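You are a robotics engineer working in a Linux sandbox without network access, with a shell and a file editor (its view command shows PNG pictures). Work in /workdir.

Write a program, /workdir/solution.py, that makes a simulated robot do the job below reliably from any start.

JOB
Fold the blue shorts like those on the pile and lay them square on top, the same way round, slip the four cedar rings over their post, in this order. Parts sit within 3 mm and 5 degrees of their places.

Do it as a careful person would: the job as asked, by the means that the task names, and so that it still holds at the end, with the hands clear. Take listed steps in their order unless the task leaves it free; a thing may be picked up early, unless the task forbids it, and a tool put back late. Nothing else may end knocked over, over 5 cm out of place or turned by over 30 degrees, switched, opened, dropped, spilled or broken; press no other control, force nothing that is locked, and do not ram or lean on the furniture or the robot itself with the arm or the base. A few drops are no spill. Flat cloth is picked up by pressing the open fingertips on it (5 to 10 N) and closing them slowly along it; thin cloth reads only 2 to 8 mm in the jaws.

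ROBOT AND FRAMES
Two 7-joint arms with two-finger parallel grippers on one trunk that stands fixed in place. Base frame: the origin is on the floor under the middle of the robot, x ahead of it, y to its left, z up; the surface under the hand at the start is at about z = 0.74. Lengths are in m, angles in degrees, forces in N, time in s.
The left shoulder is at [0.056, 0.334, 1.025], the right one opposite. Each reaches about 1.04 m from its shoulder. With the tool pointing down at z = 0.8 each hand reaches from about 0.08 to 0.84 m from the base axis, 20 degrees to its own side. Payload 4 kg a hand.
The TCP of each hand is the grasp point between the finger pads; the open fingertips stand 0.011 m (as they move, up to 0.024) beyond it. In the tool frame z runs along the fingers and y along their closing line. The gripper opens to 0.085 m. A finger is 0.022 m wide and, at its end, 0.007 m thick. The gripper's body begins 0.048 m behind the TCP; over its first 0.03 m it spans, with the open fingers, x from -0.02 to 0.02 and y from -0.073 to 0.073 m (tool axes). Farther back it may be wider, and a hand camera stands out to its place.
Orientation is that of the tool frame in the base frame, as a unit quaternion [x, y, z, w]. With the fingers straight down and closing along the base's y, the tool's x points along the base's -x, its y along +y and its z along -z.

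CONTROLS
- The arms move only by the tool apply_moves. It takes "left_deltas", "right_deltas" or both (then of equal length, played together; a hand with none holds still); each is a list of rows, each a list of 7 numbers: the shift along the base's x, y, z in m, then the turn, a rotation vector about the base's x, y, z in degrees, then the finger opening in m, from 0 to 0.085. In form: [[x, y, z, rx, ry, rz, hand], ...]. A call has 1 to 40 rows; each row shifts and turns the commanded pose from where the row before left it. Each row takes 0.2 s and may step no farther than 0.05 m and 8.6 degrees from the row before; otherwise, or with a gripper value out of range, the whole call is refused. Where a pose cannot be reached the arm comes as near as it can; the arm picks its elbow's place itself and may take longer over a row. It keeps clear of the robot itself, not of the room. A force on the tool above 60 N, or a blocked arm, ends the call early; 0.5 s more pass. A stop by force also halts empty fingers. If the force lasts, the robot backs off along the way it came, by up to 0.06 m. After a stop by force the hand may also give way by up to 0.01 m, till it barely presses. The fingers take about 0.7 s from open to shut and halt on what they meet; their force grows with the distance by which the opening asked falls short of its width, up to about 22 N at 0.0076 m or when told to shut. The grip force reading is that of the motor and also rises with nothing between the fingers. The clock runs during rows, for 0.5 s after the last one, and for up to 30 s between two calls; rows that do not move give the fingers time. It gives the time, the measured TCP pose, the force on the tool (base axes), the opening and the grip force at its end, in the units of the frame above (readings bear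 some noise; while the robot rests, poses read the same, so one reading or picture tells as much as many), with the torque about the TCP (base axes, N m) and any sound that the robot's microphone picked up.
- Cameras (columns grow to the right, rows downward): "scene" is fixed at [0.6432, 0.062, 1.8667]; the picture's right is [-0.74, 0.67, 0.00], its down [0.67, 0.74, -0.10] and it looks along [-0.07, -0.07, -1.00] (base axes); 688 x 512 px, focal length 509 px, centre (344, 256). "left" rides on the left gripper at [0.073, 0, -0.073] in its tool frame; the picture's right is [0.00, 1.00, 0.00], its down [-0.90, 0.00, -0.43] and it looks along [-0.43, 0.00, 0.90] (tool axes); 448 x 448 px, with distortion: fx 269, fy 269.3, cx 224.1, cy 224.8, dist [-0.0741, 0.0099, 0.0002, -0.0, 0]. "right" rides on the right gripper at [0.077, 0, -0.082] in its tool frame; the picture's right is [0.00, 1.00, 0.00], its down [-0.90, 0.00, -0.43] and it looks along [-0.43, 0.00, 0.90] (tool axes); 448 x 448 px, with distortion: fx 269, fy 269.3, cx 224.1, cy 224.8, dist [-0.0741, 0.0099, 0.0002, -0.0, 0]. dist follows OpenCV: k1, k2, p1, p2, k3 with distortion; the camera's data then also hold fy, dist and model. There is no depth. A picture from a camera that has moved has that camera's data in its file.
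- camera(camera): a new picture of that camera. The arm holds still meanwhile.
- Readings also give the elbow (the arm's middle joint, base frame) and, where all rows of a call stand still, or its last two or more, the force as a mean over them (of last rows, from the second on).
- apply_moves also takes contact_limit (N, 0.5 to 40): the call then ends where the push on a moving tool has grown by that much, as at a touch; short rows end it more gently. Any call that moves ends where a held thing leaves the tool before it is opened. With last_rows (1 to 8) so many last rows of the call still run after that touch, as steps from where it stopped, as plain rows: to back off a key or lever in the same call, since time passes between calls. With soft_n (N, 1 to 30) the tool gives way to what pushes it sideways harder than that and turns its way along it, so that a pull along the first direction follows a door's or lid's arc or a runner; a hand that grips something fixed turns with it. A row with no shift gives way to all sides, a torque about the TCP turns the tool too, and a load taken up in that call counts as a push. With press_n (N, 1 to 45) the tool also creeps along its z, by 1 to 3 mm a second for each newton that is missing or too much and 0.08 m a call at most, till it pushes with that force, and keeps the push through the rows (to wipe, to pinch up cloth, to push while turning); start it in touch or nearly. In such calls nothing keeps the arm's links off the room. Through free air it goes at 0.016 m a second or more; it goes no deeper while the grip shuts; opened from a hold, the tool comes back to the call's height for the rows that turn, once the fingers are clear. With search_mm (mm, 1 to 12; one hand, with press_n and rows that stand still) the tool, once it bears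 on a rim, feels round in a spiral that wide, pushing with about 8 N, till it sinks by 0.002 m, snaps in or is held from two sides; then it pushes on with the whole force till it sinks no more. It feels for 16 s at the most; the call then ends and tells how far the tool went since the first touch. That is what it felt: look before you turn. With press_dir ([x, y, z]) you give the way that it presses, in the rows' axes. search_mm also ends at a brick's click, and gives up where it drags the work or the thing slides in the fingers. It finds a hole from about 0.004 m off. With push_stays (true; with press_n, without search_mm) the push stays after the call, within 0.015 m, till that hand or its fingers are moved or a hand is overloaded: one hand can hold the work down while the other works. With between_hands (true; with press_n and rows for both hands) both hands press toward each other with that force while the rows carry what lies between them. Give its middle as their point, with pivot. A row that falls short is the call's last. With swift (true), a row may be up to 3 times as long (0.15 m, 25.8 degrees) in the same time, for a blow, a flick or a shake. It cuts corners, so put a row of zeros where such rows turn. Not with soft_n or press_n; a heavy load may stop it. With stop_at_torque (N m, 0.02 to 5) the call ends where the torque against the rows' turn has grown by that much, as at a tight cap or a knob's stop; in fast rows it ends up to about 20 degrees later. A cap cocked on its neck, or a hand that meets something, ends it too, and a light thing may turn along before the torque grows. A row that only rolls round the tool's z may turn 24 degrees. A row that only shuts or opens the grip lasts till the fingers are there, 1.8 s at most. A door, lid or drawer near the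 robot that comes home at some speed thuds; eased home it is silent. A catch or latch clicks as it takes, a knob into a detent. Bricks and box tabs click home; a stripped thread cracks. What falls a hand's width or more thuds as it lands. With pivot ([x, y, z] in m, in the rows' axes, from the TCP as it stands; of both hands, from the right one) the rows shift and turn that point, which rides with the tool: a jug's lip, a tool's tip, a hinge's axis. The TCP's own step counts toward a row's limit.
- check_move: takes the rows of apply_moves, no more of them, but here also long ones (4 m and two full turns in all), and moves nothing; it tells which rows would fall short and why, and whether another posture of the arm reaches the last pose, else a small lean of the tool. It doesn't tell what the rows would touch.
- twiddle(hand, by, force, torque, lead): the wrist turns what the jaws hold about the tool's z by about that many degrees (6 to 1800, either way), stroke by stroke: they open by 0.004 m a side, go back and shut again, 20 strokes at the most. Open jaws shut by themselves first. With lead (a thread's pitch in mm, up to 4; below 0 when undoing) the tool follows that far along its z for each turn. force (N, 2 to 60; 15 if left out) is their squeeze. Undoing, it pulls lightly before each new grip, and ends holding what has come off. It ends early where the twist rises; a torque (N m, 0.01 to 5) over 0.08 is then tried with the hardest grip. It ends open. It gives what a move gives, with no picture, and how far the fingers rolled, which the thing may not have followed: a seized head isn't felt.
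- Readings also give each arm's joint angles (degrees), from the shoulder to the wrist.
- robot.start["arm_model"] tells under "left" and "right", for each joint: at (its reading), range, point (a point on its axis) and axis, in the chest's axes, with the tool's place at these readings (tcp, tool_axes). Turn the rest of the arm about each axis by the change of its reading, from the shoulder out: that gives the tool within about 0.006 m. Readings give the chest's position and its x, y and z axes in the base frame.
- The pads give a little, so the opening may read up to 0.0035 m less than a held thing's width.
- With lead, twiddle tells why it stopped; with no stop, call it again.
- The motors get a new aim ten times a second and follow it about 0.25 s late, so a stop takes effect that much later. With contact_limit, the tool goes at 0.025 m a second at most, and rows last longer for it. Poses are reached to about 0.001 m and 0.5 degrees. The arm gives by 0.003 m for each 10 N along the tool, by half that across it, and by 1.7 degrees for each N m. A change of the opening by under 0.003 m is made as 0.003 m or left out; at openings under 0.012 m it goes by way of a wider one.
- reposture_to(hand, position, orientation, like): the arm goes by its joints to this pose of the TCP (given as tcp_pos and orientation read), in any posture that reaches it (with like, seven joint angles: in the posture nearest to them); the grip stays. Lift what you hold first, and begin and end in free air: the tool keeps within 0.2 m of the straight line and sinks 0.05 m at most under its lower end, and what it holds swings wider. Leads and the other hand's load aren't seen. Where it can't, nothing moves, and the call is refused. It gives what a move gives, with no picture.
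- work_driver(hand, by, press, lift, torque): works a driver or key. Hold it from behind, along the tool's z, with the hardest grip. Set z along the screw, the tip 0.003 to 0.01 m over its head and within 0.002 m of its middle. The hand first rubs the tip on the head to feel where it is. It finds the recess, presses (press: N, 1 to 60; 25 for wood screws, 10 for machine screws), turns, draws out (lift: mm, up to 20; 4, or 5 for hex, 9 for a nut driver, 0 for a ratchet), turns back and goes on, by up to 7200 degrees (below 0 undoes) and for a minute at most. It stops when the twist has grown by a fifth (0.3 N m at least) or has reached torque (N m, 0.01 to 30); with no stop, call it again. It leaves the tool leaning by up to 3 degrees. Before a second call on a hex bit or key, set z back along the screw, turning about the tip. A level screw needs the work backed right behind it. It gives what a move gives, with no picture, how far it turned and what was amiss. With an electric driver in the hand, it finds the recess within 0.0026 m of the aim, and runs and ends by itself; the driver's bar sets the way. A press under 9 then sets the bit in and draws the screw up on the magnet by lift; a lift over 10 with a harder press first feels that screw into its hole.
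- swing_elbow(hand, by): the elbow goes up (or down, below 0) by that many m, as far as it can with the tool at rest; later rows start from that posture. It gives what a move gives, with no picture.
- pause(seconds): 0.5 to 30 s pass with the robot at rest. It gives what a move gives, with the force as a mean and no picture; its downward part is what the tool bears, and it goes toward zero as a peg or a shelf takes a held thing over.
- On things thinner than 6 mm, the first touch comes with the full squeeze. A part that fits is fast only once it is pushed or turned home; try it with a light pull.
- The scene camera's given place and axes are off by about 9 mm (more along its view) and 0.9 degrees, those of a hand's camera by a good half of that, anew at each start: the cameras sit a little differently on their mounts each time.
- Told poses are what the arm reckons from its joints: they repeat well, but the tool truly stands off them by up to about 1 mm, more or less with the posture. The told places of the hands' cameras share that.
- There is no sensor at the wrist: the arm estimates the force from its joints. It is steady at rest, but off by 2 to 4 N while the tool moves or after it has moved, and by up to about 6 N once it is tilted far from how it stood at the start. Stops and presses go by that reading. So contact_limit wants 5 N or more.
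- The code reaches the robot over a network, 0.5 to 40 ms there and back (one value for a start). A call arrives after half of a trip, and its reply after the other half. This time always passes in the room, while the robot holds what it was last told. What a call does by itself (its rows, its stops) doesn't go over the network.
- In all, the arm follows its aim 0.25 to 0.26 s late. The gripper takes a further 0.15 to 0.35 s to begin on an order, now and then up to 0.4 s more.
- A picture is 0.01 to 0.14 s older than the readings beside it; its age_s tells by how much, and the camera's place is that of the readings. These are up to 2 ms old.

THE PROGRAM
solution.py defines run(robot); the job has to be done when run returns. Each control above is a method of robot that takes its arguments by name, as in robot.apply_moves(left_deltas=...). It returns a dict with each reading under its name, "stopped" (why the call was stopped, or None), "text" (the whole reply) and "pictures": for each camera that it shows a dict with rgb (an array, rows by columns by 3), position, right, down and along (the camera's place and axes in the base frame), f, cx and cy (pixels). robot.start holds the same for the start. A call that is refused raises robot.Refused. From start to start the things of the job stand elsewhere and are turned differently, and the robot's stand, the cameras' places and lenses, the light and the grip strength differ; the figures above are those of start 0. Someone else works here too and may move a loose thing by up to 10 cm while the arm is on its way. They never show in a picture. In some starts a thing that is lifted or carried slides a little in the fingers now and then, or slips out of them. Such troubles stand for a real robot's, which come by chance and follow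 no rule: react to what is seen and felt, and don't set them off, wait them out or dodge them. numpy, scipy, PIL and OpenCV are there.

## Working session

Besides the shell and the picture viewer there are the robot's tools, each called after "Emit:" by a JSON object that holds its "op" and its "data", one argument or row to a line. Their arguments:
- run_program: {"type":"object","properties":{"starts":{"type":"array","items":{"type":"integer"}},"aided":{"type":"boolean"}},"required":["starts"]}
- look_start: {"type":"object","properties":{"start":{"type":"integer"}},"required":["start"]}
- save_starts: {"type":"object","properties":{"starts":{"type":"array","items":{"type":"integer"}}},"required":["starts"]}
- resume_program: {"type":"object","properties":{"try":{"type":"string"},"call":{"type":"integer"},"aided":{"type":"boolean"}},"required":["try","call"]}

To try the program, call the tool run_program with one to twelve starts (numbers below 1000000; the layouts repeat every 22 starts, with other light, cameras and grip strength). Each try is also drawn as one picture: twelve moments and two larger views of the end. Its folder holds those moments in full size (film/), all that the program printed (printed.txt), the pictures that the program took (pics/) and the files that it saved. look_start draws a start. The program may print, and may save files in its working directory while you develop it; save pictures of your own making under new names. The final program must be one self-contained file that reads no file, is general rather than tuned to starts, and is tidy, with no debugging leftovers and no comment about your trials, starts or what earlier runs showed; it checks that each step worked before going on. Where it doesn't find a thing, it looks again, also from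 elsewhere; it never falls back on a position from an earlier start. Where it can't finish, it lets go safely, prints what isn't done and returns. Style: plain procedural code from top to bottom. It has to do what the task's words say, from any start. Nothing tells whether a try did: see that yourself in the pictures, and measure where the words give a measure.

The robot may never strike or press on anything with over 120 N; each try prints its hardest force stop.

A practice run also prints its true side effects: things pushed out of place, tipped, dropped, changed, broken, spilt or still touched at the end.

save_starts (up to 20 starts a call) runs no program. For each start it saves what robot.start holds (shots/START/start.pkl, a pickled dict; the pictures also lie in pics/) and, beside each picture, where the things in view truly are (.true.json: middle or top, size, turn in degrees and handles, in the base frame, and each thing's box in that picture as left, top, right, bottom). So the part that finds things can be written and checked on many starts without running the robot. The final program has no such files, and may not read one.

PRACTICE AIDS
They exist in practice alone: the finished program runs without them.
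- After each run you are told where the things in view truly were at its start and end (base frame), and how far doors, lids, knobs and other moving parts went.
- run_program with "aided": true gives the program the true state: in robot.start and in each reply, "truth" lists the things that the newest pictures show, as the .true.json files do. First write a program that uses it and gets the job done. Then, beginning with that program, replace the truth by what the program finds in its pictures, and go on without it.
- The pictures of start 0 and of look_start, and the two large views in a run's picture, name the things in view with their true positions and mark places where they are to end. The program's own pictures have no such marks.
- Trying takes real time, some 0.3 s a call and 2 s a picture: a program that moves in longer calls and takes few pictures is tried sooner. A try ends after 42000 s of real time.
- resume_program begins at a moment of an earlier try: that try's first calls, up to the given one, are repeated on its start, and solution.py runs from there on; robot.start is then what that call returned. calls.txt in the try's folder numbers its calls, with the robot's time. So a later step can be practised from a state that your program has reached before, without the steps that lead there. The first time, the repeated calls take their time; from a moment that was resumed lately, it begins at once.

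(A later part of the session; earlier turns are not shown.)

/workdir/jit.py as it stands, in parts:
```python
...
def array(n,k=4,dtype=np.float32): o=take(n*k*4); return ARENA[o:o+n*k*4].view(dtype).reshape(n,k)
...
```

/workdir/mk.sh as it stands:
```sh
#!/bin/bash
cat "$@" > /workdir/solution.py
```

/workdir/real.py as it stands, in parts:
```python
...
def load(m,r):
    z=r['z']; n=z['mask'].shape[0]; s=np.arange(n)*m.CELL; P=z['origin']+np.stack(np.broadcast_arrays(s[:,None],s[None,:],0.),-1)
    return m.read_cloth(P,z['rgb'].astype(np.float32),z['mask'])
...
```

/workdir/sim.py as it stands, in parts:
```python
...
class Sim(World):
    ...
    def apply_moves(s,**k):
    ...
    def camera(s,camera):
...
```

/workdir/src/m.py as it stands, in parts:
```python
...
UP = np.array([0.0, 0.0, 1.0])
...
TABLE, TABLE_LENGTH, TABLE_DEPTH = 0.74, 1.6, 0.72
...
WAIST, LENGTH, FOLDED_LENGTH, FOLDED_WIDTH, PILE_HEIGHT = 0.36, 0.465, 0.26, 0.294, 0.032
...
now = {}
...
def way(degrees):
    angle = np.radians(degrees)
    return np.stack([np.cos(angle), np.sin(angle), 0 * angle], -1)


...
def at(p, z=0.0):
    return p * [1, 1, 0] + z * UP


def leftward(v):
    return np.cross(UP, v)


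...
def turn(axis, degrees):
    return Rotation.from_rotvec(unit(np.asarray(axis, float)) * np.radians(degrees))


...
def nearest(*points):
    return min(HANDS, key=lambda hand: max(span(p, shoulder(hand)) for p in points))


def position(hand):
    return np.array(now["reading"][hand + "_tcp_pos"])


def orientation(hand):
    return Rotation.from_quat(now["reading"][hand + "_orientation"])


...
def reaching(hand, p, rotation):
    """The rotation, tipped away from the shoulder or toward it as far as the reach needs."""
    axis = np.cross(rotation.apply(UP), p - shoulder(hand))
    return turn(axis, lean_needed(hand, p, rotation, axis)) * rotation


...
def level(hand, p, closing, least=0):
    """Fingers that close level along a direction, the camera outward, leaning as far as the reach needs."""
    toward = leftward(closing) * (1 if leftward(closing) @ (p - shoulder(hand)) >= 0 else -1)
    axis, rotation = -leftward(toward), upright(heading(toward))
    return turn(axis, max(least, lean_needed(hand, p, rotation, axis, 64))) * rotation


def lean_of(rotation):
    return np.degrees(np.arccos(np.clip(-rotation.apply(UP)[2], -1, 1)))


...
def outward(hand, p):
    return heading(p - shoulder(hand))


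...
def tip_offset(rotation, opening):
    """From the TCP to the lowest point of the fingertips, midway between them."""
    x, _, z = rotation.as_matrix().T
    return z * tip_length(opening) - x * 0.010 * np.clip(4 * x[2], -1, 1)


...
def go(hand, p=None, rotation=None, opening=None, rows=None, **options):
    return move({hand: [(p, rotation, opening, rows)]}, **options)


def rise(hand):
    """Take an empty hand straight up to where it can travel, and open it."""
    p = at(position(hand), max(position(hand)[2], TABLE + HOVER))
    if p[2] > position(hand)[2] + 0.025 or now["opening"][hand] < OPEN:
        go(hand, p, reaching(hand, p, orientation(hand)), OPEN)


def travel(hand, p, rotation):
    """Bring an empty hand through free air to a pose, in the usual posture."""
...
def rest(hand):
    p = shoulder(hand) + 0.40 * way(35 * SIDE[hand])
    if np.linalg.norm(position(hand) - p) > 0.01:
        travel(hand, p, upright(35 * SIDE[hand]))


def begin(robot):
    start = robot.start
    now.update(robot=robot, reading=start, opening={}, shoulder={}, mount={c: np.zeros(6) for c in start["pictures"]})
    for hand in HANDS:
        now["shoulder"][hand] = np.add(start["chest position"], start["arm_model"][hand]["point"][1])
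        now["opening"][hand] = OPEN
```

```bash
cd /workdir; python3 - <<'E'
import glob,pickle,json,collections
c=collections.Counter()
ex={}
for f in sorted(glob.glob('runs/020_start0/s*.pkl'))+sorted(glob.glob('runs/020_start3/s*.pkl')):
    d=pickle.load(open(f,'rb'))
    for t in d['truth'] or []:
        c[(d['pic']['camera'],t['name'])]+=1; ex[t['name']]=t
print(c)
for k,v in ex.items(): print(k,v)
for f in sorted(glob.glob('shots/*/pics/*.true.json'))[:400]:
    T=json.load(open(f))
    T=T if isinstance(T,list) else T.get('things',T)
    for t in T:
        if t['name']=='folded shorts': print(f,t)
E
ls runs/020_start0 | head -30; tail -30 runs/020_start0/printed.txt
```

```text
Counter({('right', 'cedar ring'): 292, ('left', 'cedar ring'): 204, ('right', 'blue shorts'): 73, ('right', 'ring post'): 73, ('right', 'folded shorts'): 66, ('left', 'blue shorts'): 51, ('left', 'ring post'): 51, ('scene', 'cedar ring'): 44, ('left', 'folded shorts'): 34, ('scene', 'folded shorts'): 20, ('scene', 'blue shorts'): 11, ('scene', 'ring post'): 11})
blue shorts {'name': 'blue shorts', 'centre': [0.344, -0.874, 0.799], 'corners': [[0.195, -0.867, 0.8], [0.316, -1.0, 0.804], [0.485, -0.916, 0.803], [0.318, -0.766, 0.793]], 'top_z': 0.855, 'own_corners': [[0.32, -0.964, 0.777], [0.344, -0.941, 0.773], [0.379, -0.923, 0.831], [0.402, -0.988, 0.792]], 'lies_open': 0.19, 'neck': [0.481, -0.923, 0.806]}
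ring post {'name': 'ring post', 'centre': [0.86, -0.115, 0.782], 'size': [0.084, 0.084, 0.085], 'yaw': 3.0, 'tilt': 0, 'foot_top_z': [0.74, 0.825]}
cedar ring {'name': 'cedar ring', 'centre': [0.102, -0.754, 0.747], 'size': [0.042, 0.042, 0.015], 'yaw': 50.0, 'tilt': 0, 'foot_top_z': [0.74, 0.755]}
folded shorts {'name': 'folded shorts', 'centre': [0.321, -0.859, 0.748], 'size': [0.317, 0.278, 0.016], 'yaw': -139.0, 'tilt': 0, 'foot_top_z': [0.737, 0.758]}
shots/16/pics/000_left.true.json {'name': 'folded shorts', 'centre': [0.723, -0.429, 0.764], 'size': [0.317, 0.278, 0.016], 'yaw': -69.0, 'tilt': 0, 'foot_top_z': [0.756, 0.772], 'box': [-12, 270, 44, 345]}
shots/16/pics/000_left.true.json {'name': 'folded shorts', 'centre': [0.71, -0.419, 0.748], 'size': [0.317, 0.278, 0.016], 'yaw': -72.0, 'tilt': 0, 'foot_top_z': [0.737, 0.758], 'box': [-12, 254, 52, 334]}
shots/16/pics/000_right.true.json {'name': 'folded shorts', 'centre': [0.723, -0.429, 0.764], 'size': [0.317, 0.278, 0.016], 'yaw': -69.0, 'tilt': 0, 'foot_top_z': [0.756, 0.772], 'box': [29, 227, 247, 373]}
shots/16/pics/000_right.true.json {'name': 'folded shorts', 'centre': [0.71, -0.419, 0.748], 'size': [0.317, 0.278, 0.016], 'yaw': -72.0, 'tilt': 0, 'foot_top_z': [0.737, 0.758], 'box': [41, 227, 249, 347]}
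shots/16/pics/000_scene.true.json {'name': 'folded shorts', 'centre': [0.723, -0.429, 0.764], 'size': [0.317, 0.278, 0.016], 'yaw': -69.0, 'tilt': 0, 'foot_top_z': [0.756, 0.772], 'box': [127, 256, 259, 378]}
shots/16/pics/000_scene.true.json {'name': 'folded shorts', 'centre': [0.71, -0.419, 0.748], 'size': [0.317, 0.278, 0.016], 'yaw': -72.0, 'tilt': 0, 'foot_top_z': [0.737, 0.758], 'box': [156, 275, 264, 383]}
shots/20/pics/000_left.true.json {'name': 'folded shorts', 'centre': [0.405, -0.814, 0.764], 'size': [0.317, 0.278, 0.016], 'yaw': -135.0, 'tilt': 0, 'foot_top_z': [0.756, 0.772]}
shots/20/pics/000_left.true.json {'name': 'folded shorts', 'centre': [0.399, -0.808, 0.748], 'size': [0.317, 0.278, 0.016], 'yaw': -138.0, 'tilt': 0, 'foot_top_z': [0.737, 0.758]}
shots/20/pics/000_right.true.json {'name': 'folded shorts', 'centre': [0.405, -0.814, 0.764], 'size': [0.317, 0.278, 0.016], 'yaw': -135.0, 'tilt': 0, 'foot_top_z': [0.756, 0.772], 'box': [-12, -11, 180, 217]}
shots/20/pics/000_right.true.json {'name': 'folded shorts', 'centre': [0.399, -0.808, 0.748], 'size': [0.317, 0.278, 0.016], 'yaw': -138.0, 'tilt': 0, 'foot_top_z': [0.737, 0.758], 'box': [56, 69, 181, 218]}
shots/20/pics/000_scene.true.json {'name': 'folded shorts', 'centre': [0.405, -0.814, 0.764], 'size': [0.317, 0.278, 0.016], 'yaw': -135.0, 'tilt': 0, 'foot_top_z': [0.756, 0.772], 'box': [92, 417, 294, 512]}
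shots/20/pics/000_scene.true.json {'name': 'folded shorts', 'centre': [0.399, -0.808, 0.748], 'size': [0.317, 0.278, 0.016], 'yaw': -138.0, 'tilt': 0, 'foot_top_z': [0.737, 0.758], 'box': [242, 420, 298, 512]}
shots/21/pics/000_left.true.json {'name': 'folded shorts', 'centre': [0.713, -0.333, 0.764], 'size': [0.317, 0.278, 0.016], 'yaw': -92.0, 'tilt': 0, 'foot_top_z': [0.756, 0.772], 'box': [-11, 301, 7, 340]}
shots/21/pics/000_left.true.json {'name': 'folded shorts', 'centre': [0.704, -0.332, 0.748], 'size': [0.317, 0.278, 0.016], 'yaw': -94.0, 'tilt': 0, 'foot_top_z': [0.737, 0.758], 'box': [-11, 278, 14, 339]}
shots/21/pics/000_right.true.json {'name': 'folded shorts', 'centre': [0.713, -0.333, 0.764], 'size': [0.317, 0.278, 0.016], 'yaw': -92.0, 'tilt': 0, 'foot_top_z': [0.756, 0.772], 'box': [-12, 255, 150, 387]}
shots/21/pics/000_right.true.json {'name': 'folded shorts', 'centre': [0.704, -0.332, 0.748], 'size': [0.317, 0.278, 0.016], 'yaw': -94.0, 'tilt': 0, 'foot_top_z': [0.737, 0.758], 'box': [-12, 250, 152, 382]}
shots/21/pics/000_scene.true.json {'name': 'folded shorts', 'centre': [0.713, -0.333, 0.764], 'size': [0.317, 0.278, 0.016], 'yaw': -92.0, 'tilt': 0, 'foot_top_z': [0.756, 0.772], 'box': [73, 420, 275, 512]}
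shots/21/pics/000_scene.true.json {'name': 'folded shorts', 'centre': [0.704, -0.332, 0.748], 'size': [0.317, 0.278, 0.016], 'yaw': -94.0, 'tilt': 0, 'foot_top_z': [0.737, 0.758], 'box': [247, 425, 280, 512]}
shots/4/pics/000_left.true.json {'name': 'folded shorts', 'centre': [0.731, -0.082, 0.764], 'size': [0.317, 0.278, 0.016], 'yaw': -83.0, 'tilt': 0, 'foot_top_z': [0.756, 0.772], 'box': [-11, 285, 28, 348]}
shots/4/pics/000_right.true.json {'name': 'folded shorts', 'centre': [0.731, -0.082, 0.764], 'size': [0.317, 0.278, 0.016], 'yaw': -83.0, 'tilt': 0, 'foot_top_z': [0.756, 0.772], 'box': [90, 293, 261, 402]}
shots/4/pics/000_scene.true.json {'name': 'folded shorts', 'centre': [0.731, -0.082, 0.764], 'size': [0.317, 0.278, 0.016], 'yaw': -83.0, 'tilt': 0, 'foot_top_z': [0.756, 0.772], 'box': [0, 172, 174, 367]}
shots/6/pics/000_left.true.json {'name': 'folded shorts', 'centre': [0.821, -0.346, 0.764], 'size': [0.317, 0.278, 0.016], 'yaw': -75.0, 'tilt': 0, 'foot_top_z': [0.756, 0.772]}
shots/6/pics/000_right.true.json {'name': 'folded shorts', 'centre': [0.821, -0.346, 0.764], 'size': [0.317, 0.278, 0.016], 'yaw': -75.0, 'tilt': 0, 'foot_top_z': [0.756, 0.772], 'box': [-7, 251, 195, 379]}
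shots/6/pics/000_scene.true.json {'name': 'folded shorts', 'centre': [0.821, -0.346, 0.764], 'size': [0.317, 0.278, 0.016], 'yaw': -75.0, 'tilt': 0, 'foot_top_z': [0.756, 0.772], 'box': [206, 472, 296, 512]}
shots/60/pics/000_left.true.json {'name': 'folded shorts', 'centre': [0.723, -0.429, 0.764], 'size': [0.317, 0.278, 0.016], 'yaw': -69.0, 'tilt': 0, 'foot_top_z': [0.756, 0.772], 'box': [-12, 258, 46, 347]}
shots/60/pics/000_left.true.json {'name': 'folded shorts', 'centre': [0.71, -0.419, 0.748], 'size': [0.317, 0.278, 0.016], 'yaw': -72.0, 'tilt': 0, 'foot_top_z': [0.737, 0.758], 'box': [-12, 241, 48, 321]}
shots/60/pics/000_right.true.json {'name': 'folded shorts', 'centre': [0.723, -0.429, 0.764], 'size': [0.317, 0.278, 0.016], 'yaw': -69.0, 'tilt': 0, 'foot_top_z': [0.756, 0.772], 'box': [-11, 207, 217, 364]}
shots/60/pics/000_right.true.json {'name': 'folded shorts', 'centre': [0.71, -0.419, 0.748], 'size': [0.317, 0.278, 0.016], 'yaw': -72.0, 'tilt': 0, 'foot_top_z': [0.737, 0.758], 'box': [3, 208, 220, 339]}
shots/60/pics/000_scene.true.json {'name': 'folded shorts', 'centre': [0.723, -0.429, 0.764], 'size': [0.317, 0.278, 0.016], 'yaw': -69.0, 'tilt': 0, 'foot_top_z': [0.756, 0.772], 'box': [213, 325, 404, 503]}
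shots/60/pics/000_scene.true.json {'name': 'folded shorts', 'centre': [0.71, -0.419, 0.748], 'size': [0.317, 0.278, 0.016], 'yaw': -72.0, 'tilt': 0, 'foot_top_z': [0.737, 0.758], 'box': [288, 327, 408, 490]}
shots/64/pics/000_left.true.json {'name': 'folded shorts', 'centre': [0.405, -0.814, 0.764], 'size': [0.317, 0.278, 0.016], 'yaw': -135.0, 'tilt': 0, 'foot_top_z': [0.756, 0.772]}
shots/64/pics/000_left.true.json {'name': 'folded shorts', 'centre': [0.399, -0.808, 0.748], 'size': [0.317, 0.278, 0.016], 'yaw': -138.0, 'tilt': 0, 'foot_top_z': [0.737, 0.758]}
shots/64/pics/000_right.true.json {'name': 'folded shorts', 'centre': [0.405, -0.814, 0.764], 'size': [0.317, 0.278, 0.016], 'yaw': -135.0, 'tilt': 0, 'foot_top_z': [0.756, 0.772], 'box': [-12, -11, 182, 247]}
shots/64/pics/000_right.true.json {'name': 'folded shorts', 'centre': [0.399, -0.808, 0.748], 'size': [0.317, 0.278, 0.016], 'yaw': -138.0, 'tilt': 0, 'foot_top_z': [0.737, 0.758], 'box': [36, -11, 185, 244]}
shots/64/pics/000_scene.true.json {'name': 'folded shorts', 'centre': [0.405, -0.814, 0.764], 'size': [0.317, 0.278, 0.016], 'yaw': -135.0, 'tilt': 0, 'foot_top_z': [0.756, 0.772], 'box': [266, 1, 446, 145]}
shots/64/pics/000_scene.true.json {'name': 'folded shorts', 'centre': [0.399, -0.808, 0.748], 'size': [0.317, 0.278, 0.016], 'yaw': -138.0, 'tilt': 0, 'foot_top_z': [0.737, 0.758], 'box': [262, 53, 442, 151]}
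shots/8/pics/000_left.true.json {'name': 'folded shorts', 'centre': [0.734, -0.452, 0.764], 'size': [0.317, 0.278, 0.016], 'yaw': -80.0, 'tilt': 0, 'foot_top_z': [0.756, 0.772], 'box': [-11, 278, 32, 345]}
shots/8/pics/000_left.true.json {'name': 'folded shorts', 'centre': [0.728, -0.448, 0.748], 'size': [0.317, 0.278, 0.016], 'yaw': -83.0, 'tilt': 0, 'foot_top_z': [0.737, 0.758], 'box': [-12, 259, 37, 338]}
shots/8/pics/000_right.true.json {'name': 'folded shorts', 'centre': [0.734, -0.452, 0.764], 'size': [0.317, 0.278, 0.016], 'yaw': -80.0, 'tilt': 0, 'foot_top_z': [0.756, 0.772], 'box': [-12, 235, 204, 373]}
shots/8/pics/000_right.true.json {'name': 'folded shorts', 'centre': [0.728, -0.448, 0.748], 'size': [0.317, 0.278, 0.016], 'yaw': -83.0, 'tilt': 0, 'foot_top_z': [0.737, 0.758], 'box': [1, 235, 206, 361]}
shots/8/pics/000_scene.true.json {'name': 'folded shorts', 'centre': [0.734, -0.452, 0.764], 'size': [0.317, 0.278, 0.016], 'yaw': -80.0, 'tilt': 0, 'foot_top_z': [0.756, 0.772], 'box': [24, 351, 198, 512]}
shots/8/pics/000_scene.true.json {'name': 'folded shorts', 'centre': [0.728, -0.448, 0.748], 'size': [0.317, 0.278, 0.016], 'yaw': -83.0, 'tilt': 0, 'foot_top_z': [0.737, 0.758], 'box': [55, 356, 201, 512]}
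calls.txt
film
film.png
log.txt
pics
printed.txt
s001.pkl
s002.pkl
s003.pkl
s004.pkl
s005.pkl
s006.pkl
s007.pkl
s008.pkl
s009.pkl
s010.pkl
s011.pkl
s012.pkl
s013.pkl
s014.pkl
s015.pkl
s016.pkl
s017.pkl
s018.pkl
s019.pkl
s020.pkl
s021.pkl
s022.pkl
s023.pkl
s024.pkl
Not done: the shorts do not lie folded on the pile.
Not done: not all four rings are on the post.
```

```bash
cd /workdir; cat > src/e10.py <<'E'

import time, traceback
def fm(x): return np.round(np.asarray(x,float),3).tolist()
def truth(tag, hand):
    for cam in ("scene", hand):
        T = sorted([t for t in now["robot"].camera(camera=cam)["truth"] if t["name"] == "folded shorts"], key=lambda t: -t["centre"][2])
        if len(T) == 2: break
    if len(T) == 2:
        c = np.array(T[0]["centre"]); h = T[0]["yaw"] + 90; first = now.setdefault("first", (c, h))
        A = way(first[1]); rel = np.array(T[1]["centre"]) - c
        print(tag, "top", fm([(c-first[0])@A, (c-first[0])@leftward(A)]), h-first[1], "bottom rel", fm([rel@way(h), rel@leftward(way(h))]), T[1]["yaw"]-T[0]["yaw"], "tilt", T[0]["tilt"], T[1]["tilt"], "F", now.get("F"))
        now["c"], now["h"] = c, h
    else: print(tag, "unseen")
def force(hand): now["F"] = (now["reading"][hand+"_force"], now["reading"]["stopped"], round(lean_of(orientation(hand))))
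def drag(hand, newton, shift, roll):
    c, A = now["c"], way(now["h"]); z = TABLE + PILE_HEIGHT
    R = level(hand, at(c, z + .03), way(outward(hand, c) + 90)); p = at(c, z) - tip_offset(R, .08)
    travel(hand, p + .1*UP, reaching(hand, p + .1*UP, R)); go(hand, p + .015*UP, R, .08); go(hand, p - .006*UP, contact_limit=5)
    q = position(hand); print("   touch z", fm(q - p))
    n = 8; now["reading"] = now["robot"].apply_moves(**{hand+"_deltas": [[0,0,0,0,0,0,.08]]*3 + [[*map(float, shift*A/n), 0, 0, roll/n, .08]]*n}, press_n=newton, press_dir=[0,0,-1]); force(hand)
    rise(hand); rest(hand)
def push(hand, D, half, length, opening, roll=0):
    c = now["c"]; start = at(c - (half + .035) * D, TABLE + .004)
    closing = leftward(D) if opening else way(outward(hand, start) + 90)
    R = level(hand, at(start + (length+.03) * D, TABLE + .05), closing, 15 if opening else 0); p = start - tip_offset(R, opening)
    travel(hand, p + .12*UP, reaching(hand, p + .12*UP, R)); go(hand, p + .06*UP, R, opening); go(hand, p)
    go(hand, p + (length + .025) * D, turn(UP, roll) * R, rows=10); force(hand)
    go(hand, position(hand) - .02 * D); rise(hand); rest(hand)
def run(robot):
    begin(robot)
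    try:
        rest("left"); rest("right"); truth("start", "right"); hand = nearest(now["c"])
        drag(hand, 6, -.04, 0); truth("drag 6N -.04", hand)
        drag(hand, 18, -.04, 12); truth("drag 18N -.04 +12", hand)
        push(hand, way(now["h"]), .139, .06, 0.); truth("shut push +.06", hand)
        push(hand, way(now["h"]), .139, .04, .08, -10); truth("open push +.04 -10", hand)
        push(hand, way(now["h"] + 90), .158, .03, 0.); truth("shut push left .03", hand)
    except Exception: print(traceback.format_exc())
E
./mk.sh src/m.py src/e10.py; python3 -c "import ast;ast.parse(open('solution.py').read())"
```

```text
(no output)
```

Emit:
{"op": "run_program", "data": {
  "starts": [4,8,16,20,21,14],
  "aided": true
}}

```text
start 4: the program ran to its end; ended at 15 s after 4 calls; force stops 0; side effects: none; picture: runs/021_start4/film.png
truly, at the start (base frame, m): blue shorts middle [0.639, 0.286, 0.766], its own corners (two of the hem, then the upper outer ends) [[0.673, 0.359, 0.741], [0.666, 0.183, 0.741], [0.635, 0.297, 0.761], [0.666, 0.304, 0.768]], the middle of its top edge [0.686, 0.354, 0.764], 21% lying open; ring post middle [0.54, 0.729, 0.782], turned 155.0 degrees; cedar ring middle [0.563, 0.831, 0.747], turned -40.0 degrees; cedar ring middle [0.58, 0.619, 0.747], turned -13.0 degrees; cedar ring middle [0.467, -0.061, 0.747], turned 76.0 degrees; cedar ring middle [0.515, -0.199, 0.747], turned 95.0 degrees; folded shorts middle [0.731, -0.082, 0.764], turned -83.0 degrees
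truly, at the end (base frame, m): blue shorts middle [0.639, 0.286, 0.766], its own corners (two of the hem, then the upper outer ends) [[0.673, 0.359, 0.741], [0.666, 0.183, 0.741], [0.635, 0.297, 0.761], [0.666, 0.304, 0.768]], the middle of its top edge [0.686, 0.354, 0.764], 21% lying open; ring post middle [0.54, 0.729, 0.782], turned 155.0 degrees; cedar ring middle [0.563, 0.831, 0.747], turned -40.0 degrees; cedar ring middle [0.58, 0.619, 0.747], turned -13.0 degrees; cedar ring middle [0.467, -0.061, 0.747], turned 76.0 degrees; cedar ring middle [0.515, -0.199, 0.747], turned 95.0 degrees
start unseen
Traceback (most recent call last):
  File "solution.py", line 290, in run
    rest("left"); rest("right"); truth("start", "right"); hand = nearest(now["c"])
                                                                         ~~~^^^^^
KeyError: 'c'

start 8: the program ran to its end; ended at 16 s after 4 calls; force stops 0; side effects: none; picture: runs/021_start8/film.png
truly, at the start (base frame, m): blue shorts middle [0.663, -0.101, 0.766], its own corners (two of the hem, then the upper outer ends) [[0.694, -0.026, 0.741], [0.693, -0.202, 0.741], [0.659, -0.09, 0.761], [0.689, -0.082, 0.768]], the middle of its top edge [0.707, -0.031, 0.764], 21% lying open; ring post middle [0.673, 0.292, 0.782], turned 134.0 degrees; cedar ring middle [0.49, 0.452, 0.747], turned -100.0 degrees; cedar ring middle [0.72, 0.121, 0.747], turned -12.0 degrees; cedar ring middle [0.518, -0.332, 0.747], turned 40.0 degrees; cedar ring middle [0.459, -0.517, 0.747], turned -85.0 degrees; folded shorts middle [0.734, -0.452, 0.764], turned -80.0 degrees; folded shorts middle [0.728, -0.448, 0.748], turned -83.0 degrees
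truly, at the end (base frame, m): blue shorts middle [0.663, -0.101, 0.766], its own corners (two of the hem, then the upper outer ends) [[0.694, -0.026, 0.741], [0.693, -0.202, 0.741], [0.659, -0.09, 0.761], [0.689, -0.082, 0.768]], the middle of its top edge [0.707, -0.031, 0.764], 21% lying open; ring post middle [0.673, 0.292, 0.782], turned 134.0 degrees; cedar ring middle [0.49, 0.452, 0.747], turned -100.0 degrees; cedar ring middle [0.72, 0.121, 0.747], turned -12.0 degrees; cedar ring middle [0.518, -0.332, 0.747], turned 40.0 degrees; cedar ring middle [0.459, -0.517, 0.747], turned -85.0 degrees; folded shorts middle [0.734, -0.452, 0.764], turned -80.0 degrees
start unseen
Traceback (most recent call last):
  File "solution.py", line 290, in run
    rest("left"); rest("right"); truth("start", "right"); hand = nearest(now["c"])
                                                                         ~~~^^^^^
KeyError: 'c'

start 16: the program ran to its end; ended at 15 s after 4 calls; force stops 0; side effects: none; picture: runs/021_start16/film.png
truly, at the start (base frame, m): blue shorts middle [0.647, -0.102, 0.766], its own corners (two of the hem, then the upper outer ends) [[0.677, -0.027, 0.741], [0.679, -0.203, 0.741], [0.643, -0.091, 0.761], [0.673, -0.082, 0.768]], the middle of its top edge [0.69, -0.031, 0.764], 21% lying open; ring post middle [0.543, 0.178, 0.782], turned -157.0 degrees; cedar ring middle [0.7, 0.181, 0.747], turned 41.0 degrees; cedar ring middle [0.549, 0.302, 0.747], turned 83.0 degrees; cedar ring middle [0.463, -0.684, 0.747], turned 51.0 degrees; cedar ring middle [0.493, -0.492, 0.747], turned 9.0 degrees; folded shorts middle [0.723, -0.429, 0.764], turned -69.0 degrees; folded shorts middle [0.71, -0.419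, 0.748], turned -72.0 degrees
truly, at the end (base frame, m): blue shorts middle [0.647, -0.102, 0.766], its own corners (two of the hem, then the upper outer ends) [[0.677, -0.027, 0.741], [0.679, -0.203, 0.741], [0.643, -0.091, 0.761], [0.673, -0.082, 0.768]], the middle of its top edge [0.69, -0.031, 0.764], 21% lying open; ring post middle [0.543, 0.178, 0.782], turned -157.0 degrees; cedar ring middle [0.7, 0.181, 0.747], turned 41.0 degrees; cedar ring middle [0.549, 0.302, 0.747], turned 83.0 degrees; cedar ring middle [0.463, -0.684, 0.747], turned 51.0 degrees; cedar ring middle [0.493, -0.492, 0.747], turned 9.0 degrees; folded shorts middle [0.723, -0.429, 0.764], turned -69.0 degrees
start unseen
Traceback (most recent call last):
  File "solution.py", line 290, in run
    rest("left"); rest("right"); truth("start", "right"); hand = nearest(now["c"])
                                                                         ~~~^^^^^
KeyError: 'c'

start 20: the program ran to its end; ended at 76 s after 41 calls; force stops 0; side effects: garden shorts pile was pushed out of place; picture: runs/021_start20/film.png
truly, at the start (base frame, m): blue shorts middle [0.595, -0.546, 0.766], its own corners (two of the hem, then the upper outer ends) [[0.67, -0.514, 0.741], [0.546, -0.64, 0.741], [0.6, -0.535, 0.761], [0.627, -0.55, 0.768]], the middle of its top edge [0.675, -0.527, 0.764], 21% lying open; ring post middle [0.927, -0.315, 0.782], turned -23.0 degrees; cedar ring middle [0.708, -0.173, 0.747], turned -179.0 degrees; cedar ring middle [0.768, -0.435, 0.747], turned -169.0 degrees; cedar ring middle [0.32, -0.523, 0.747], turned 12.0 degrees; cedar ring middle [0.145, -0.681, 0.747], turned 107.0 degrees; folded shorts middle [0.405, -0.814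, 0.764], turned -135.0 degrees; folded shorts middle [0.399, -0.808, 0.748], turned -138.0 degrees
truly, at the end (base frame, m): blue shorts middle [0.595, -0.546, 0.766], its own corners (two of the hem, then the upper outer ends) [[0.67, -0.514, 0.741], [0.546, -0.64, 0.741], [0.6, -0.535, 0.761], [0.627, -0.55, 0.768]], the middle of its top edge [0.675, -0.527, 0.764], 21% lying open; ring post middle [0.927, -0.315, 0.782], turned -23.0 degrees; cedar ring middle [0.708, -0.173, 0.747], turned -179.0 degrees; cedar ring middle [0.768, -0.435, 0.747], turned -169.0 degrees; cedar ring middle [0.32, -0.523, 0.747], turned 12.0 degrees; cedar ring middle [0.145, -0.681, 0.747], turned 107.0 degrees; folded shorts middle [0.49, -0.829, 0.764], turned -127.0 degrees; folded shorts middle [0.479, -0.825, 0.748], turned -129.0 degrees
start top [0.0, 0.0] 0.0 bottom rel [-0.008, -0.0] -3.0 tilt 0 0 F None
   touch z [0.0, -0.001, -0.0]
drag 6N -.04 top [-0.004, 0.001] 0.0 bottom rel [-0.008, -0.002] -2.0 tilt 0 0 F ([2.8, -3.8, 5.5], None, 1)
   touch z [-0.0, 0.0, -0.0]
drag 18N -.04 +12 top [-0.033, 0.002] 9.0 bottom rel [-0.004, 0.004] -3.0 tilt 0 0 F ([6.8, -5.0, 17.8], None, 1)
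shut push +.06 top [0.025, 0.016] 11.0 bottom rel [-0.01, 0.005] -3.0 tilt 0 0 F ([-4.4, 2.8, 1.3], None, 0)
open push +.04 -10 top [0.076, 0.019] 9.0 bottom rel [-0.012, 0.004] -3.0 tilt 0 0 F ([-1.9, 2.0, -1.4], None, 15)
shut push left .03 top [0.071, 0.049] 8.0 bottom rel [-0.011, -0.003] -2.0 tilt 0 0 F ([-2.8, -3.6, 2.0], None, 0)

start 21: the program ran to its end; ended at 17 s after 4 calls; force stops 0; side effects: none; picture: runs/021_start21/film.png
truly, at the start (base frame, m): blue shorts middle [0.672, 0.078, 0.766], its own corners (two of the hem, then the upper outer ends) [[0.707, 0.151, 0.741], [0.698, -0.025, 0.741], [0.669, 0.089, 0.761], [0.699, 0.096, 0.768]], the middle of its top edge [0.719, 0.145, 0.764], 21% lying open; ring post middle [0.575, 0.329, 0.782], turned -21.0 degrees; cedar ring middle [0.711, 0.325, 0.747], turned 113.0 degrees; cedar ring middle [0.677, 0.439, 0.747], turned -47.0 degrees; cedar ring middle [0.462, -0.235, 0.747], turned 173.0 degrees; cedar ring middle [0.464, -0.33, 0.747], turned 139.0 degrees; folded shorts middle [0.713, -0.333, 0.764], turned -92.0 degrees; folded shorts middle [0.704, -0.332, 0.748], turned -94.0 degrees
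truly, at the end (base frame, m): blue shorts middle [0.672, 0.078, 0.766], its own corners (two of the hem, then the upper outer ends) [[0.707, 0.151, 0.741], [0.698, -0.025, 0.741], [0.669, 0.089, 0.761], [0.699, 0.096, 0.768]], the middle of its top edge [0.719, 0.145, 0.764], 21% lying open; ring post middle [0.575, 0.329, 0.782], turned -21.0 degrees; cedar ring middle [0.711, 0.325, 0.747], turned 113.0 degrees; cedar ring middle [0.677, 0.439, 0.747], turned -47.0 degrees; cedar ring middle [0.462, -0.235, 0.747], turned 173.0 degrees; cedar ring middle [0.464, -0.33, 0.747], turned 139.0 degrees
start unseen
Traceback (most recent call last):
  File "solution.py", line 290, in run
    rest("left"); rest("right"); truth("start", "right"); hand = nearest(now["c"])
                                                                         ~~~^^^^^
KeyError: 'c'

start 14: the program ran to its end; ended at 15 s after 4 calls; force stops 0; side effects: none; picture: runs/021_start14/film.png
truly, at the start (base frame, m): blue shorts middle [0.595, 0.501, 0.766], its own corners (two of the hem, then the upper outer ends) [[0.565, 0.575, 0.741], [0.689, 0.45, 0.741], [0.584, 0.505, 0.761], [0.6, 0.533, 0.768]], the middle of its top edge [0.577, 0.581, 0.764], 21% lying open; ring post middle [0.405, 0.7, 0.782], turned -164.0 degrees; cedar ring middle [0.295, 0.58, 0.747], turned 172.0 degrees; cedar ring middle [0.349, 0.821, 0.747], turned -31.0 degrees; cedar ring middle [0.756, 0.406, 0.747], turned 129.0 degrees; cedar ring middle [0.565, 0.268, 0.747], turned 0.0 degrees
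truly, at the end (base frame, m): blue shorts middle [0.595, 0.501, 0.766], its own corners (two of the hem, then the upper outer ends) [[0.565, 0.575, 0.741], [0.689, 0.45, 0.741], [0.584, 0.505, 0.761], [0.6, 0.533, 0.768]], the middle of its top edge [0.577, 0.581, 0.764], 21% lying open; ring post middle [0.405, 0.7, 0.782], turned -164.0 degrees; cedar ring middle [0.295, 0.58, 0.747], turned 172.0 degrees; cedar ring middle [0.349, 0.821, 0.747], turned -31.0 degrees; cedar ring middle [0.756, 0.406, 0.747], turned 129.0 degrees; cedar ring middle [0.565, 0.268, 0.747], turned 0.0 degrees
start unseen
Traceback (most recent call last):
  File "solution.py", line 290, in run
    rest("left"); rest("right"); truth("start", "right"); hand = nearest(now["c"])
                                                                         ~~~^^^^^
KeyError: 'c'
```

```bash
cd /workdir; cat lab.py x6.py; sed -n 1,200p sim.py
```

```text
from sim import *
from multiprocessing import Pool
KINDS=[dict(bend=.02,mu=.5,squash=1),dict(bend=.022,mu=.3,squash=.3),dict(bend=.026,mu=.6,squash=.5),dict(bend=.03,mu=.35,squash=1)]
_M={}
def lab(kind,st=6):
    m,w=setup(st,**KINDS[kind]); w.quiet=True; w.c.box(0,(0,0,.64),(1,0,0),(3,3,.1)); return m,w
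def put(w,x,o,a):
    """place a stored state (canonical frame: x ahead) """
    l=np.cross(UP,a); w.c.x[:]=o*[1,1,0]+x[:,:1]*a+x[:,1:2]*l+x[:,2:]*UP; w.c.v[:]=0
def get(w,o,a):
    x=w.c.x.astype(float)-o*[1,1,0]; return np.c_[x@a,x@np.cross(UP,a),x[:,2]]
def cached(name,f):
    p=f'/workdir/cache/{name}.pkl'; os.makedirs('/workdir/cache',exist_ok=True)
    if not os.path.exists(p): pickle.dump(f(),open(p,'wb'))
    return pickle.load(open(p,'rb'))
def view(m,w,half=.45):
    c=w.c.x.mean(0).astype(float); P=m.grid(m.at(c,.745),half,m.CELL); mask=np.zeros(P.shape[:2],np.uint8); q=np.round((w.c.x[:,:2]-P[0,0,:2])/m.CELL*8).astype(np.int32)[:,::-1]
    for t in w.c.T: cv2.fillConvexPoly(mask,q[t],1,8,3)
    return m.read_cloth(P,np.zeros(P.shape,np.float32),mask)
def strip(kind):
    def f():
        m,w=lab(kind); D=m.unit(np.array([.392,.92,0])); N=np.array([.56,-.126,.745]); w.c.flat(N,D); w.c.settle(); m.now['halving']={h:m.plan_halving(h) for h in m.HANDS}
        m.halve(*m.halving_grips(N,[w.mark(.467,.055),w.mark(.467,-.055)])); o,a,_=m.fit_shape(view(m,w),m.HALVED,[m.heading(w.mark(.28,0)-w.mark(0,0))]); return get(w,o,a)
    return cached(f'strip{kind}',f)
def judge(m,w,o=None,a=None):
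    v=view(m,w,.35)
    if o is None: o,a,_=m.fit_shape(v,m.FOLDED,[m.heading(w.mark(0,0)-w.mark(.24,0))])
    T=m.placed(m.evenly(m.PILE,.004),o,a); short=m.sample(v,'distance',T).max(); x=get(w,o,a); poly=np.float32(m.PILE*[1e3,-1e3])
    out=max(-cv2.pointPolygonTest(poly,(float(p[0]),float(p[1])),True) for p in x[:,:2]*1e3)/1e3
    e=np.array([-x[:,0].min(),x[:,0].max()-.26,x[:,1].max(),-x[:,1].min()-.294]); return dict(short=short,out=out,edges=e,top=x[:,2].max(),rough=np.percentile(x[:,2],90))
def txt(j): return f"s{j['short']*100:.1f} o{j['out']*100:.1f} z{j['top']*100-74:.1f} "+','.join(f'{e*100:.0f}' for e in j['edges'])
def pmap(f,jobs):
    with Pool(2) as p: return p.map(f,jobs,1)
def packet(kind):
    def f():
        x=strip(kind); m,w=lab(kind); o,a=np.array([.35,.22,.74]),np.array([1.,0,0]); put(w,x,o,a); m.fold_across(view(m,w),o,a); o,a,_=m.fit_shape(view(m,w),m.FOLDED,[0]); return get(w,o,a)
    return cached(f'packet{kind}',f)
def setpile(w,o,a):
    l=np.cross(UP,a); w.pile=(o*[1,1,0],a); w.m.now['pile']=(o,a); w.c.box(1,w.pile[0]+a*.13-l*.093+.74*UP,a,(.13,.093,.031),.004); w.c.box(2,w.pile[0]+a*.095-l*.145+.74*UP,a,(.095,.145,.03),.004)
# spread, halve, flip, stack in the local model
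from lab import *
from fake import truth0
import traceback
def job(A):
    st,kind,steps=A; m,w=setup(st,**KINDS[kind]); m.STEPS=steps; m.now['halving']={h:m.plan_halving(h) for h in m.HANDS}; m.now['spreading']={h:m.plan_spreading(h) for h in m.HANDS}
    c,p,f=min((m.plan_opening(h,.45) for h in m.HANDS),key=lambda c:c[0]); d=f; w.c.flat(p-.45*f,d); w.c.settle(); m.now['shorts']=np.array([m.at(w.c.x.mean(0),.74)])
    ims=[w.shot(f'{st} k{kind}',size=150)]; out=[]; t=time.time(); fl=m.find_legs; n=[0]
    def once(*a): n[0]+=1; return fl(*a) if n[0]>1 else None
    m.find_legs=once
    def wrap(n):
        f=getattr(m,n)
        def g(*a):
            t0=w.simt; k=len(out); r=f(*a)
            if len(out)==k: out.append(f'{n[:6]}({w.simt-t0:.0f})'); ims.append(w.shot(n[:5]+(' '+txt(judge(m,w,*m.now['pile'])) if n=='stack' else ''),size=150,pile=n=='stack',half=.22 if n in('stack','fold_across') else .33))
            return r
        setattr(m,n,g)
    for q in ('open_out','spread','halve','fold_across','stack','take_up','fetch'): wrap(q)
    try: r=m.fold_shorts()
    except Exception: r=traceback.format_exc()
    print(A,r,*out,w.warn,f'cpu {time.time()-t:.0f}',txt(judge(m,w,*m.now['pile'])) if r is True else '',flush=True); ims=ims[:1]+ims[1:][-5:]; return np.hstack(ims+[ims[0]*0]*(6-len(ims)))
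if __name__=='__main__':
    grid(pmap(job,[(int(s),3-k%2,3) for k,s in enumerate(sys.argv[1:])]),2)
# stand-in world with my own cloth model, driven by the real program
import sys,os,time,pickle,numpy as np,cv2
from scipy.spatial.transform import Rotation as Rot
import cloth as C
from world import World,PILES,TAB
from fake import Fake,module
UP=np.array([0,0,1.])
class Sim(World):
    def __init__(s,st,m,**kw):
        super().__init__(st,m); s.cloth=('none',0,0); s.c=C.Cloth(**kw); s.att={h:{} for h in m.HANDS}; s.awake=0; s.film=[]; s.filming=0; s.simt=0; s.toponly=False; s.quiet=False
        s.c.box(0,s.O+s.A*.36+.64*UP,s.A,(.36,.8,.1)); o,a=s.pile; l=m.leftward(a)
        s.c.box(1,o+a*.13-l*.093+.74*UP,a,(.13,.093,.031),.004); s.c.box(2,o+a*.095-l*.145+.74*UP,a,(.095,.145,.03),.004)
        s.cur={h:s.state(h) for h in m.HANDS}; s.hist={h:[] for h in m.HANDS}
    def flag(s,kind,v):
        kind=kind+':'+''.join([f.function for f in __import__('inspect').stack(0) if f.function in ('open_out','spread','halve','fold_across','stack','look','fetch','take_up','slide')][:1])
        if not s.quiet: s.warn[kind]=round(max(s.warn.get(kind,0),float(v)),3)
    def state(s,h):
        """fingertip frames as 14 numbers"""
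        p,R=s.pose(h); g=s.op[h]; M=R.as_matrix(); t=p+M[:,2]*s.m.tip_length(g); return np.r_[t,M.T.ravel(),g]
    def tips(s,q):
        M=q[3:12].reshape(3,3); return [q[:3]+k*(max(q[12],s.wad)/2+.001)*M[1] for k in (1,-1)],M
    wad=.008; inner=True; rim=np.float32([(0,.179),(.04,.181),(.13,.229),(.265,.264),(.467,.293),(.467,.055),(.285,0),(.467,-.055),(.467,-.293),(.265,-.264),(.13,-.229),(.04,-.181),(0,-.179)])*1e3
    def advance(s,goal,T):
        c=s.c; n=int(round(T/.008)); first=dict(s.cur)
        for h in goal: s.hist[h]=s.hist[h][-30:] or [first[h]]*30
        for j in range(n):
            att=[]
            for h in goal:
                H=s.hist[h]; H.append(first[h]+(goal[h]-first[h])*(j+1)/n); a,b=np.mean(H[-26:-1],0),np.mean(H[-25:],0); A=s.att[h]
                if b[12]>a[12]+1e-6 and b[12]>.012 and A and a[12]>s.least[h]+.004: A.clear()
                ta,Ma=s.tips(a); tb,Mb=s.tips(b)
                for f in (0,1):
                    low=tb[f]-Mb[0]*.01*np.clip(4*Mb[0,2],-1,1)
                    if f not in A and (b[12]>.008 or s.wipe and f==0) and (b[12]<a[12]-1e-6 or abs(b[12]-a[12])<1e-7 and np.linalg.norm((b-a)[:2])>2e-4 and low[2]<s.floor(low)+.003) and low[2]<s.floor(low)+.012:
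                        pts=[]
                        for u in ((-.009,0,.009) if abs(Mb[0,2])<.3 else np.array([.01,.003])*-np.sign(Mb[0,2])):
                            hit=c.under(tb[f]+u*Mb[0]); hit=hit[-1:] if s.toponly else hit
                            pts+=[[k,w,Mb@(c.at(k,w)-tb[f]),np.array([u,0,-.001-.0022*i])] for i,(k,w,z) in enumerate(hit)]
                        if pts: A[f]=pts; s.least=getattr(s,'least',{}); s.least[h]=b[12]
                    if f==1 and len(A)==2 and A[0] and A[1] and not getattr(s,'seen',{}).get(h) is A[1]:
                        s.seen={**getattr(s,'seen',{}),h:A[1]}; uv=[np.mean([w@c.uv[c.T[k]] for k,w,_,_ in A[g][-1:]],0) for g in (0,1)]
                        d=[cv2.pointPolygonTest(s.rim,(float(u[0]*1e3),float(u[1]*1e3)),True) for u in uv]
                        if not (min(uv[0][0],uv[1][0])>.3 and uv[0][1]*uv[1][1]<0): A[int(np.argmin(d)) if not s.inner else int(np.argmax([np.linalg.norm(t-c.x.mean(0)) for t in tb]))]=[]
                    if f in A and (b[12]>.05 and tb[f][2]>s.floor(low)+.02 or s.wipe and low[2]>s.floor(low)+.004): del A[f]
                    for pt in A.get(f,()):
                        o=pt[2]; pt[2]=o+np.clip(pt[3]-o,-.0008,.0008); att.append((pt[0],pt[1],ta[f]+o@Ma,tb[f]+pt[2]@Mb))
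                if A: s.least[h]=min(s.least[h],b[12])
            if att: s.awake=60
            if s.awake:
                c.step(att); s.simt+=.008
                if j==n-1: s.pull=max([np.linalg.norm(c.at(k,w)-b) for k,w,_,b in att] or [0])
                if not att: s.awake=s.awake-1 if np.percentile(abs(c.v),98)<.01 or s.awake<30 else s.awake-.15; s.awake=max(s.awake,0)
                if s.filming and int(s.simt/s.filming)>len(s.film): s.film.append(c.x.copy())
        s.cur=dict(goal)
    def floor(s,p):
        o,a=s.pile; return .74+.031*(s.m.depth_in(p,o,a,(0,.26),(-.29,0))>0)
    def check(s):
        World.check(s) if not s.quiet else 0
        g={h:s.state(h) for h in s.m.HANDS}
        if s.jump: s.cur=g; s.hist={h:[] for h in g}
        else: s.advance(g,.2+(5*max(abs(g[h][12]-s.cur[h][12]) for h in g) if max(np.linalg.norm(g[h][:3]-s.cur[h][:3]) for h in g)<.012 else 0))
    jump=False; pull=0; wipe=False
    def apply_moves(s,**k):
        if k.get('contact_limit') and k.get('left_deltas') and k.get('right_deltas'):
            for a,b in zip(k['left_deltas'],k['right_deltas']):
                World.apply_moves(s,left_deltas=[a],right_deltas=[b])
                if s.pull>.0012: break
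        else: World.apply_moves(s,**k)
        s.advance(s.cur,.5)
        for h in s.m.HANDS:
            if h in s.held and s.held[h][0] is None: s.r[h+'_finger_gap']=.006 if s.att[h] else 0.
        return s.r
    def reposture_to(s,**k):
        s.jump=True; r=World.reposture_to(s,**k); s.jump=False; s.advance(s.cur,1.5); return r
    def camera(s,camera):
        r=World.camera(s,camera); pic=r['pictures'][camera]; m=s.m
        if camera!='scene':
            eye,ax=m.mounted(dict(pic,camera=camera),s.mount[camera]); K=np.array([[pic['f'],0,pic['cx']],[0,pic['fy'],pic['cy']],[0,0,1]]); q=(s.c.x-eye)@ax.T
            if q[:,2].min()>.05 and (abs(q[:,:2]/q[:,2:]).max(1)).min()<.95:
                def proj(P):
                    q=(P-eye)@ax.T; xy=np.clip(q[:,:2]/q[:,2:],-1.5,1.5); r=(xy*xy).sum(1,keepdims=True); return xy*(1+pic['dist'][0]*r+pic['dist'][1]*r*r)*K[[0,1],[0,1]]+K[:2,2]-.5
                pic['rgb']=cv2.GaussianBlur(s.c.draw(pic['rgb'],proj,eye),(0,0),.5)
        return r
    def mark(s,u,v):
        d=np.linalg.norm(s.c.uv-[u,v],axis=1); return s.c.x[d<d.min()+1e-6].mean(0).astype(float)
    def shot(s,label='',size=200,half=.33,c=None,pile=False,x=None):
        x=s.c.x.astype(float) if x is None else x; c=(x.min(0)+x.max(0))/2 if c is None else c; im=s.c.top(c,half,size,x)
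        if pile: cv2.polylines(im,[np.round(size/2-size/2/half*(s.m.placed(s.m.PILE,*s.pile)[:,1::-1]-c[1::-1])).astype(np.int32)],True,(255,0,0),1)
        im=np.ascontiguousarray(im[...,::-1]); cv2.putText(im,label,(2,11),0,.38,(0,0,200),1,cv2.LINE_AA); return im
    def side(s,look,size=200,half=.33,x=None):
        x=s.c.x.astype(float) if x is None else x; c=(x.min(0)+x.max(0))/2; look=np.asarray(look,float); look/=np.linalg.norm(look); r=np.cross(look,UP); r/=np.linalg.norm(r); d=np.cross(look,r)
        im=np.zeros((size,size,3),np.uint8)+np.uint8(235); return np.ascontiguousarray(s.c.draw(im,lambda p:size/2+size/2/half*np.c_[(p-c)@r,(p-c)@d],c-50*look,x)[...,::-1])
def setup(st,**kw):
    """program module and world, as after the survey and with rings and post out of the way"""
    m=module(); w=Sim(st,m,**kw); m.log=lambda *a:0; m.begin(w); m.now.update(table=(m.at(w.O,.74),w.A),pile=(m.at(w.pile[0],.74),w.pile[1]),things=[],looked='left',mount=dict(w.mount)); w.rings=[]; w.post=np.array([9,9,0.]); w.c.flat((9,9),(1,0,0))
    for h in m.HANDS: m.rest(h)
    sl=m.slide
    def slide(*a): w.wipe=True; sl(*a); w.wipe=False; w.att[a[0]].clear()
    m.slide=slide
    return m,w
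def grid(ims,n): ims=ims+[ims[0]*0]*(-len(ims)%n); cv2.imwrite('/workdir/v/a.png',np.vstack([np.hstack(ims[k:k+n]) for k in range(0,len(ims),n)]))
```

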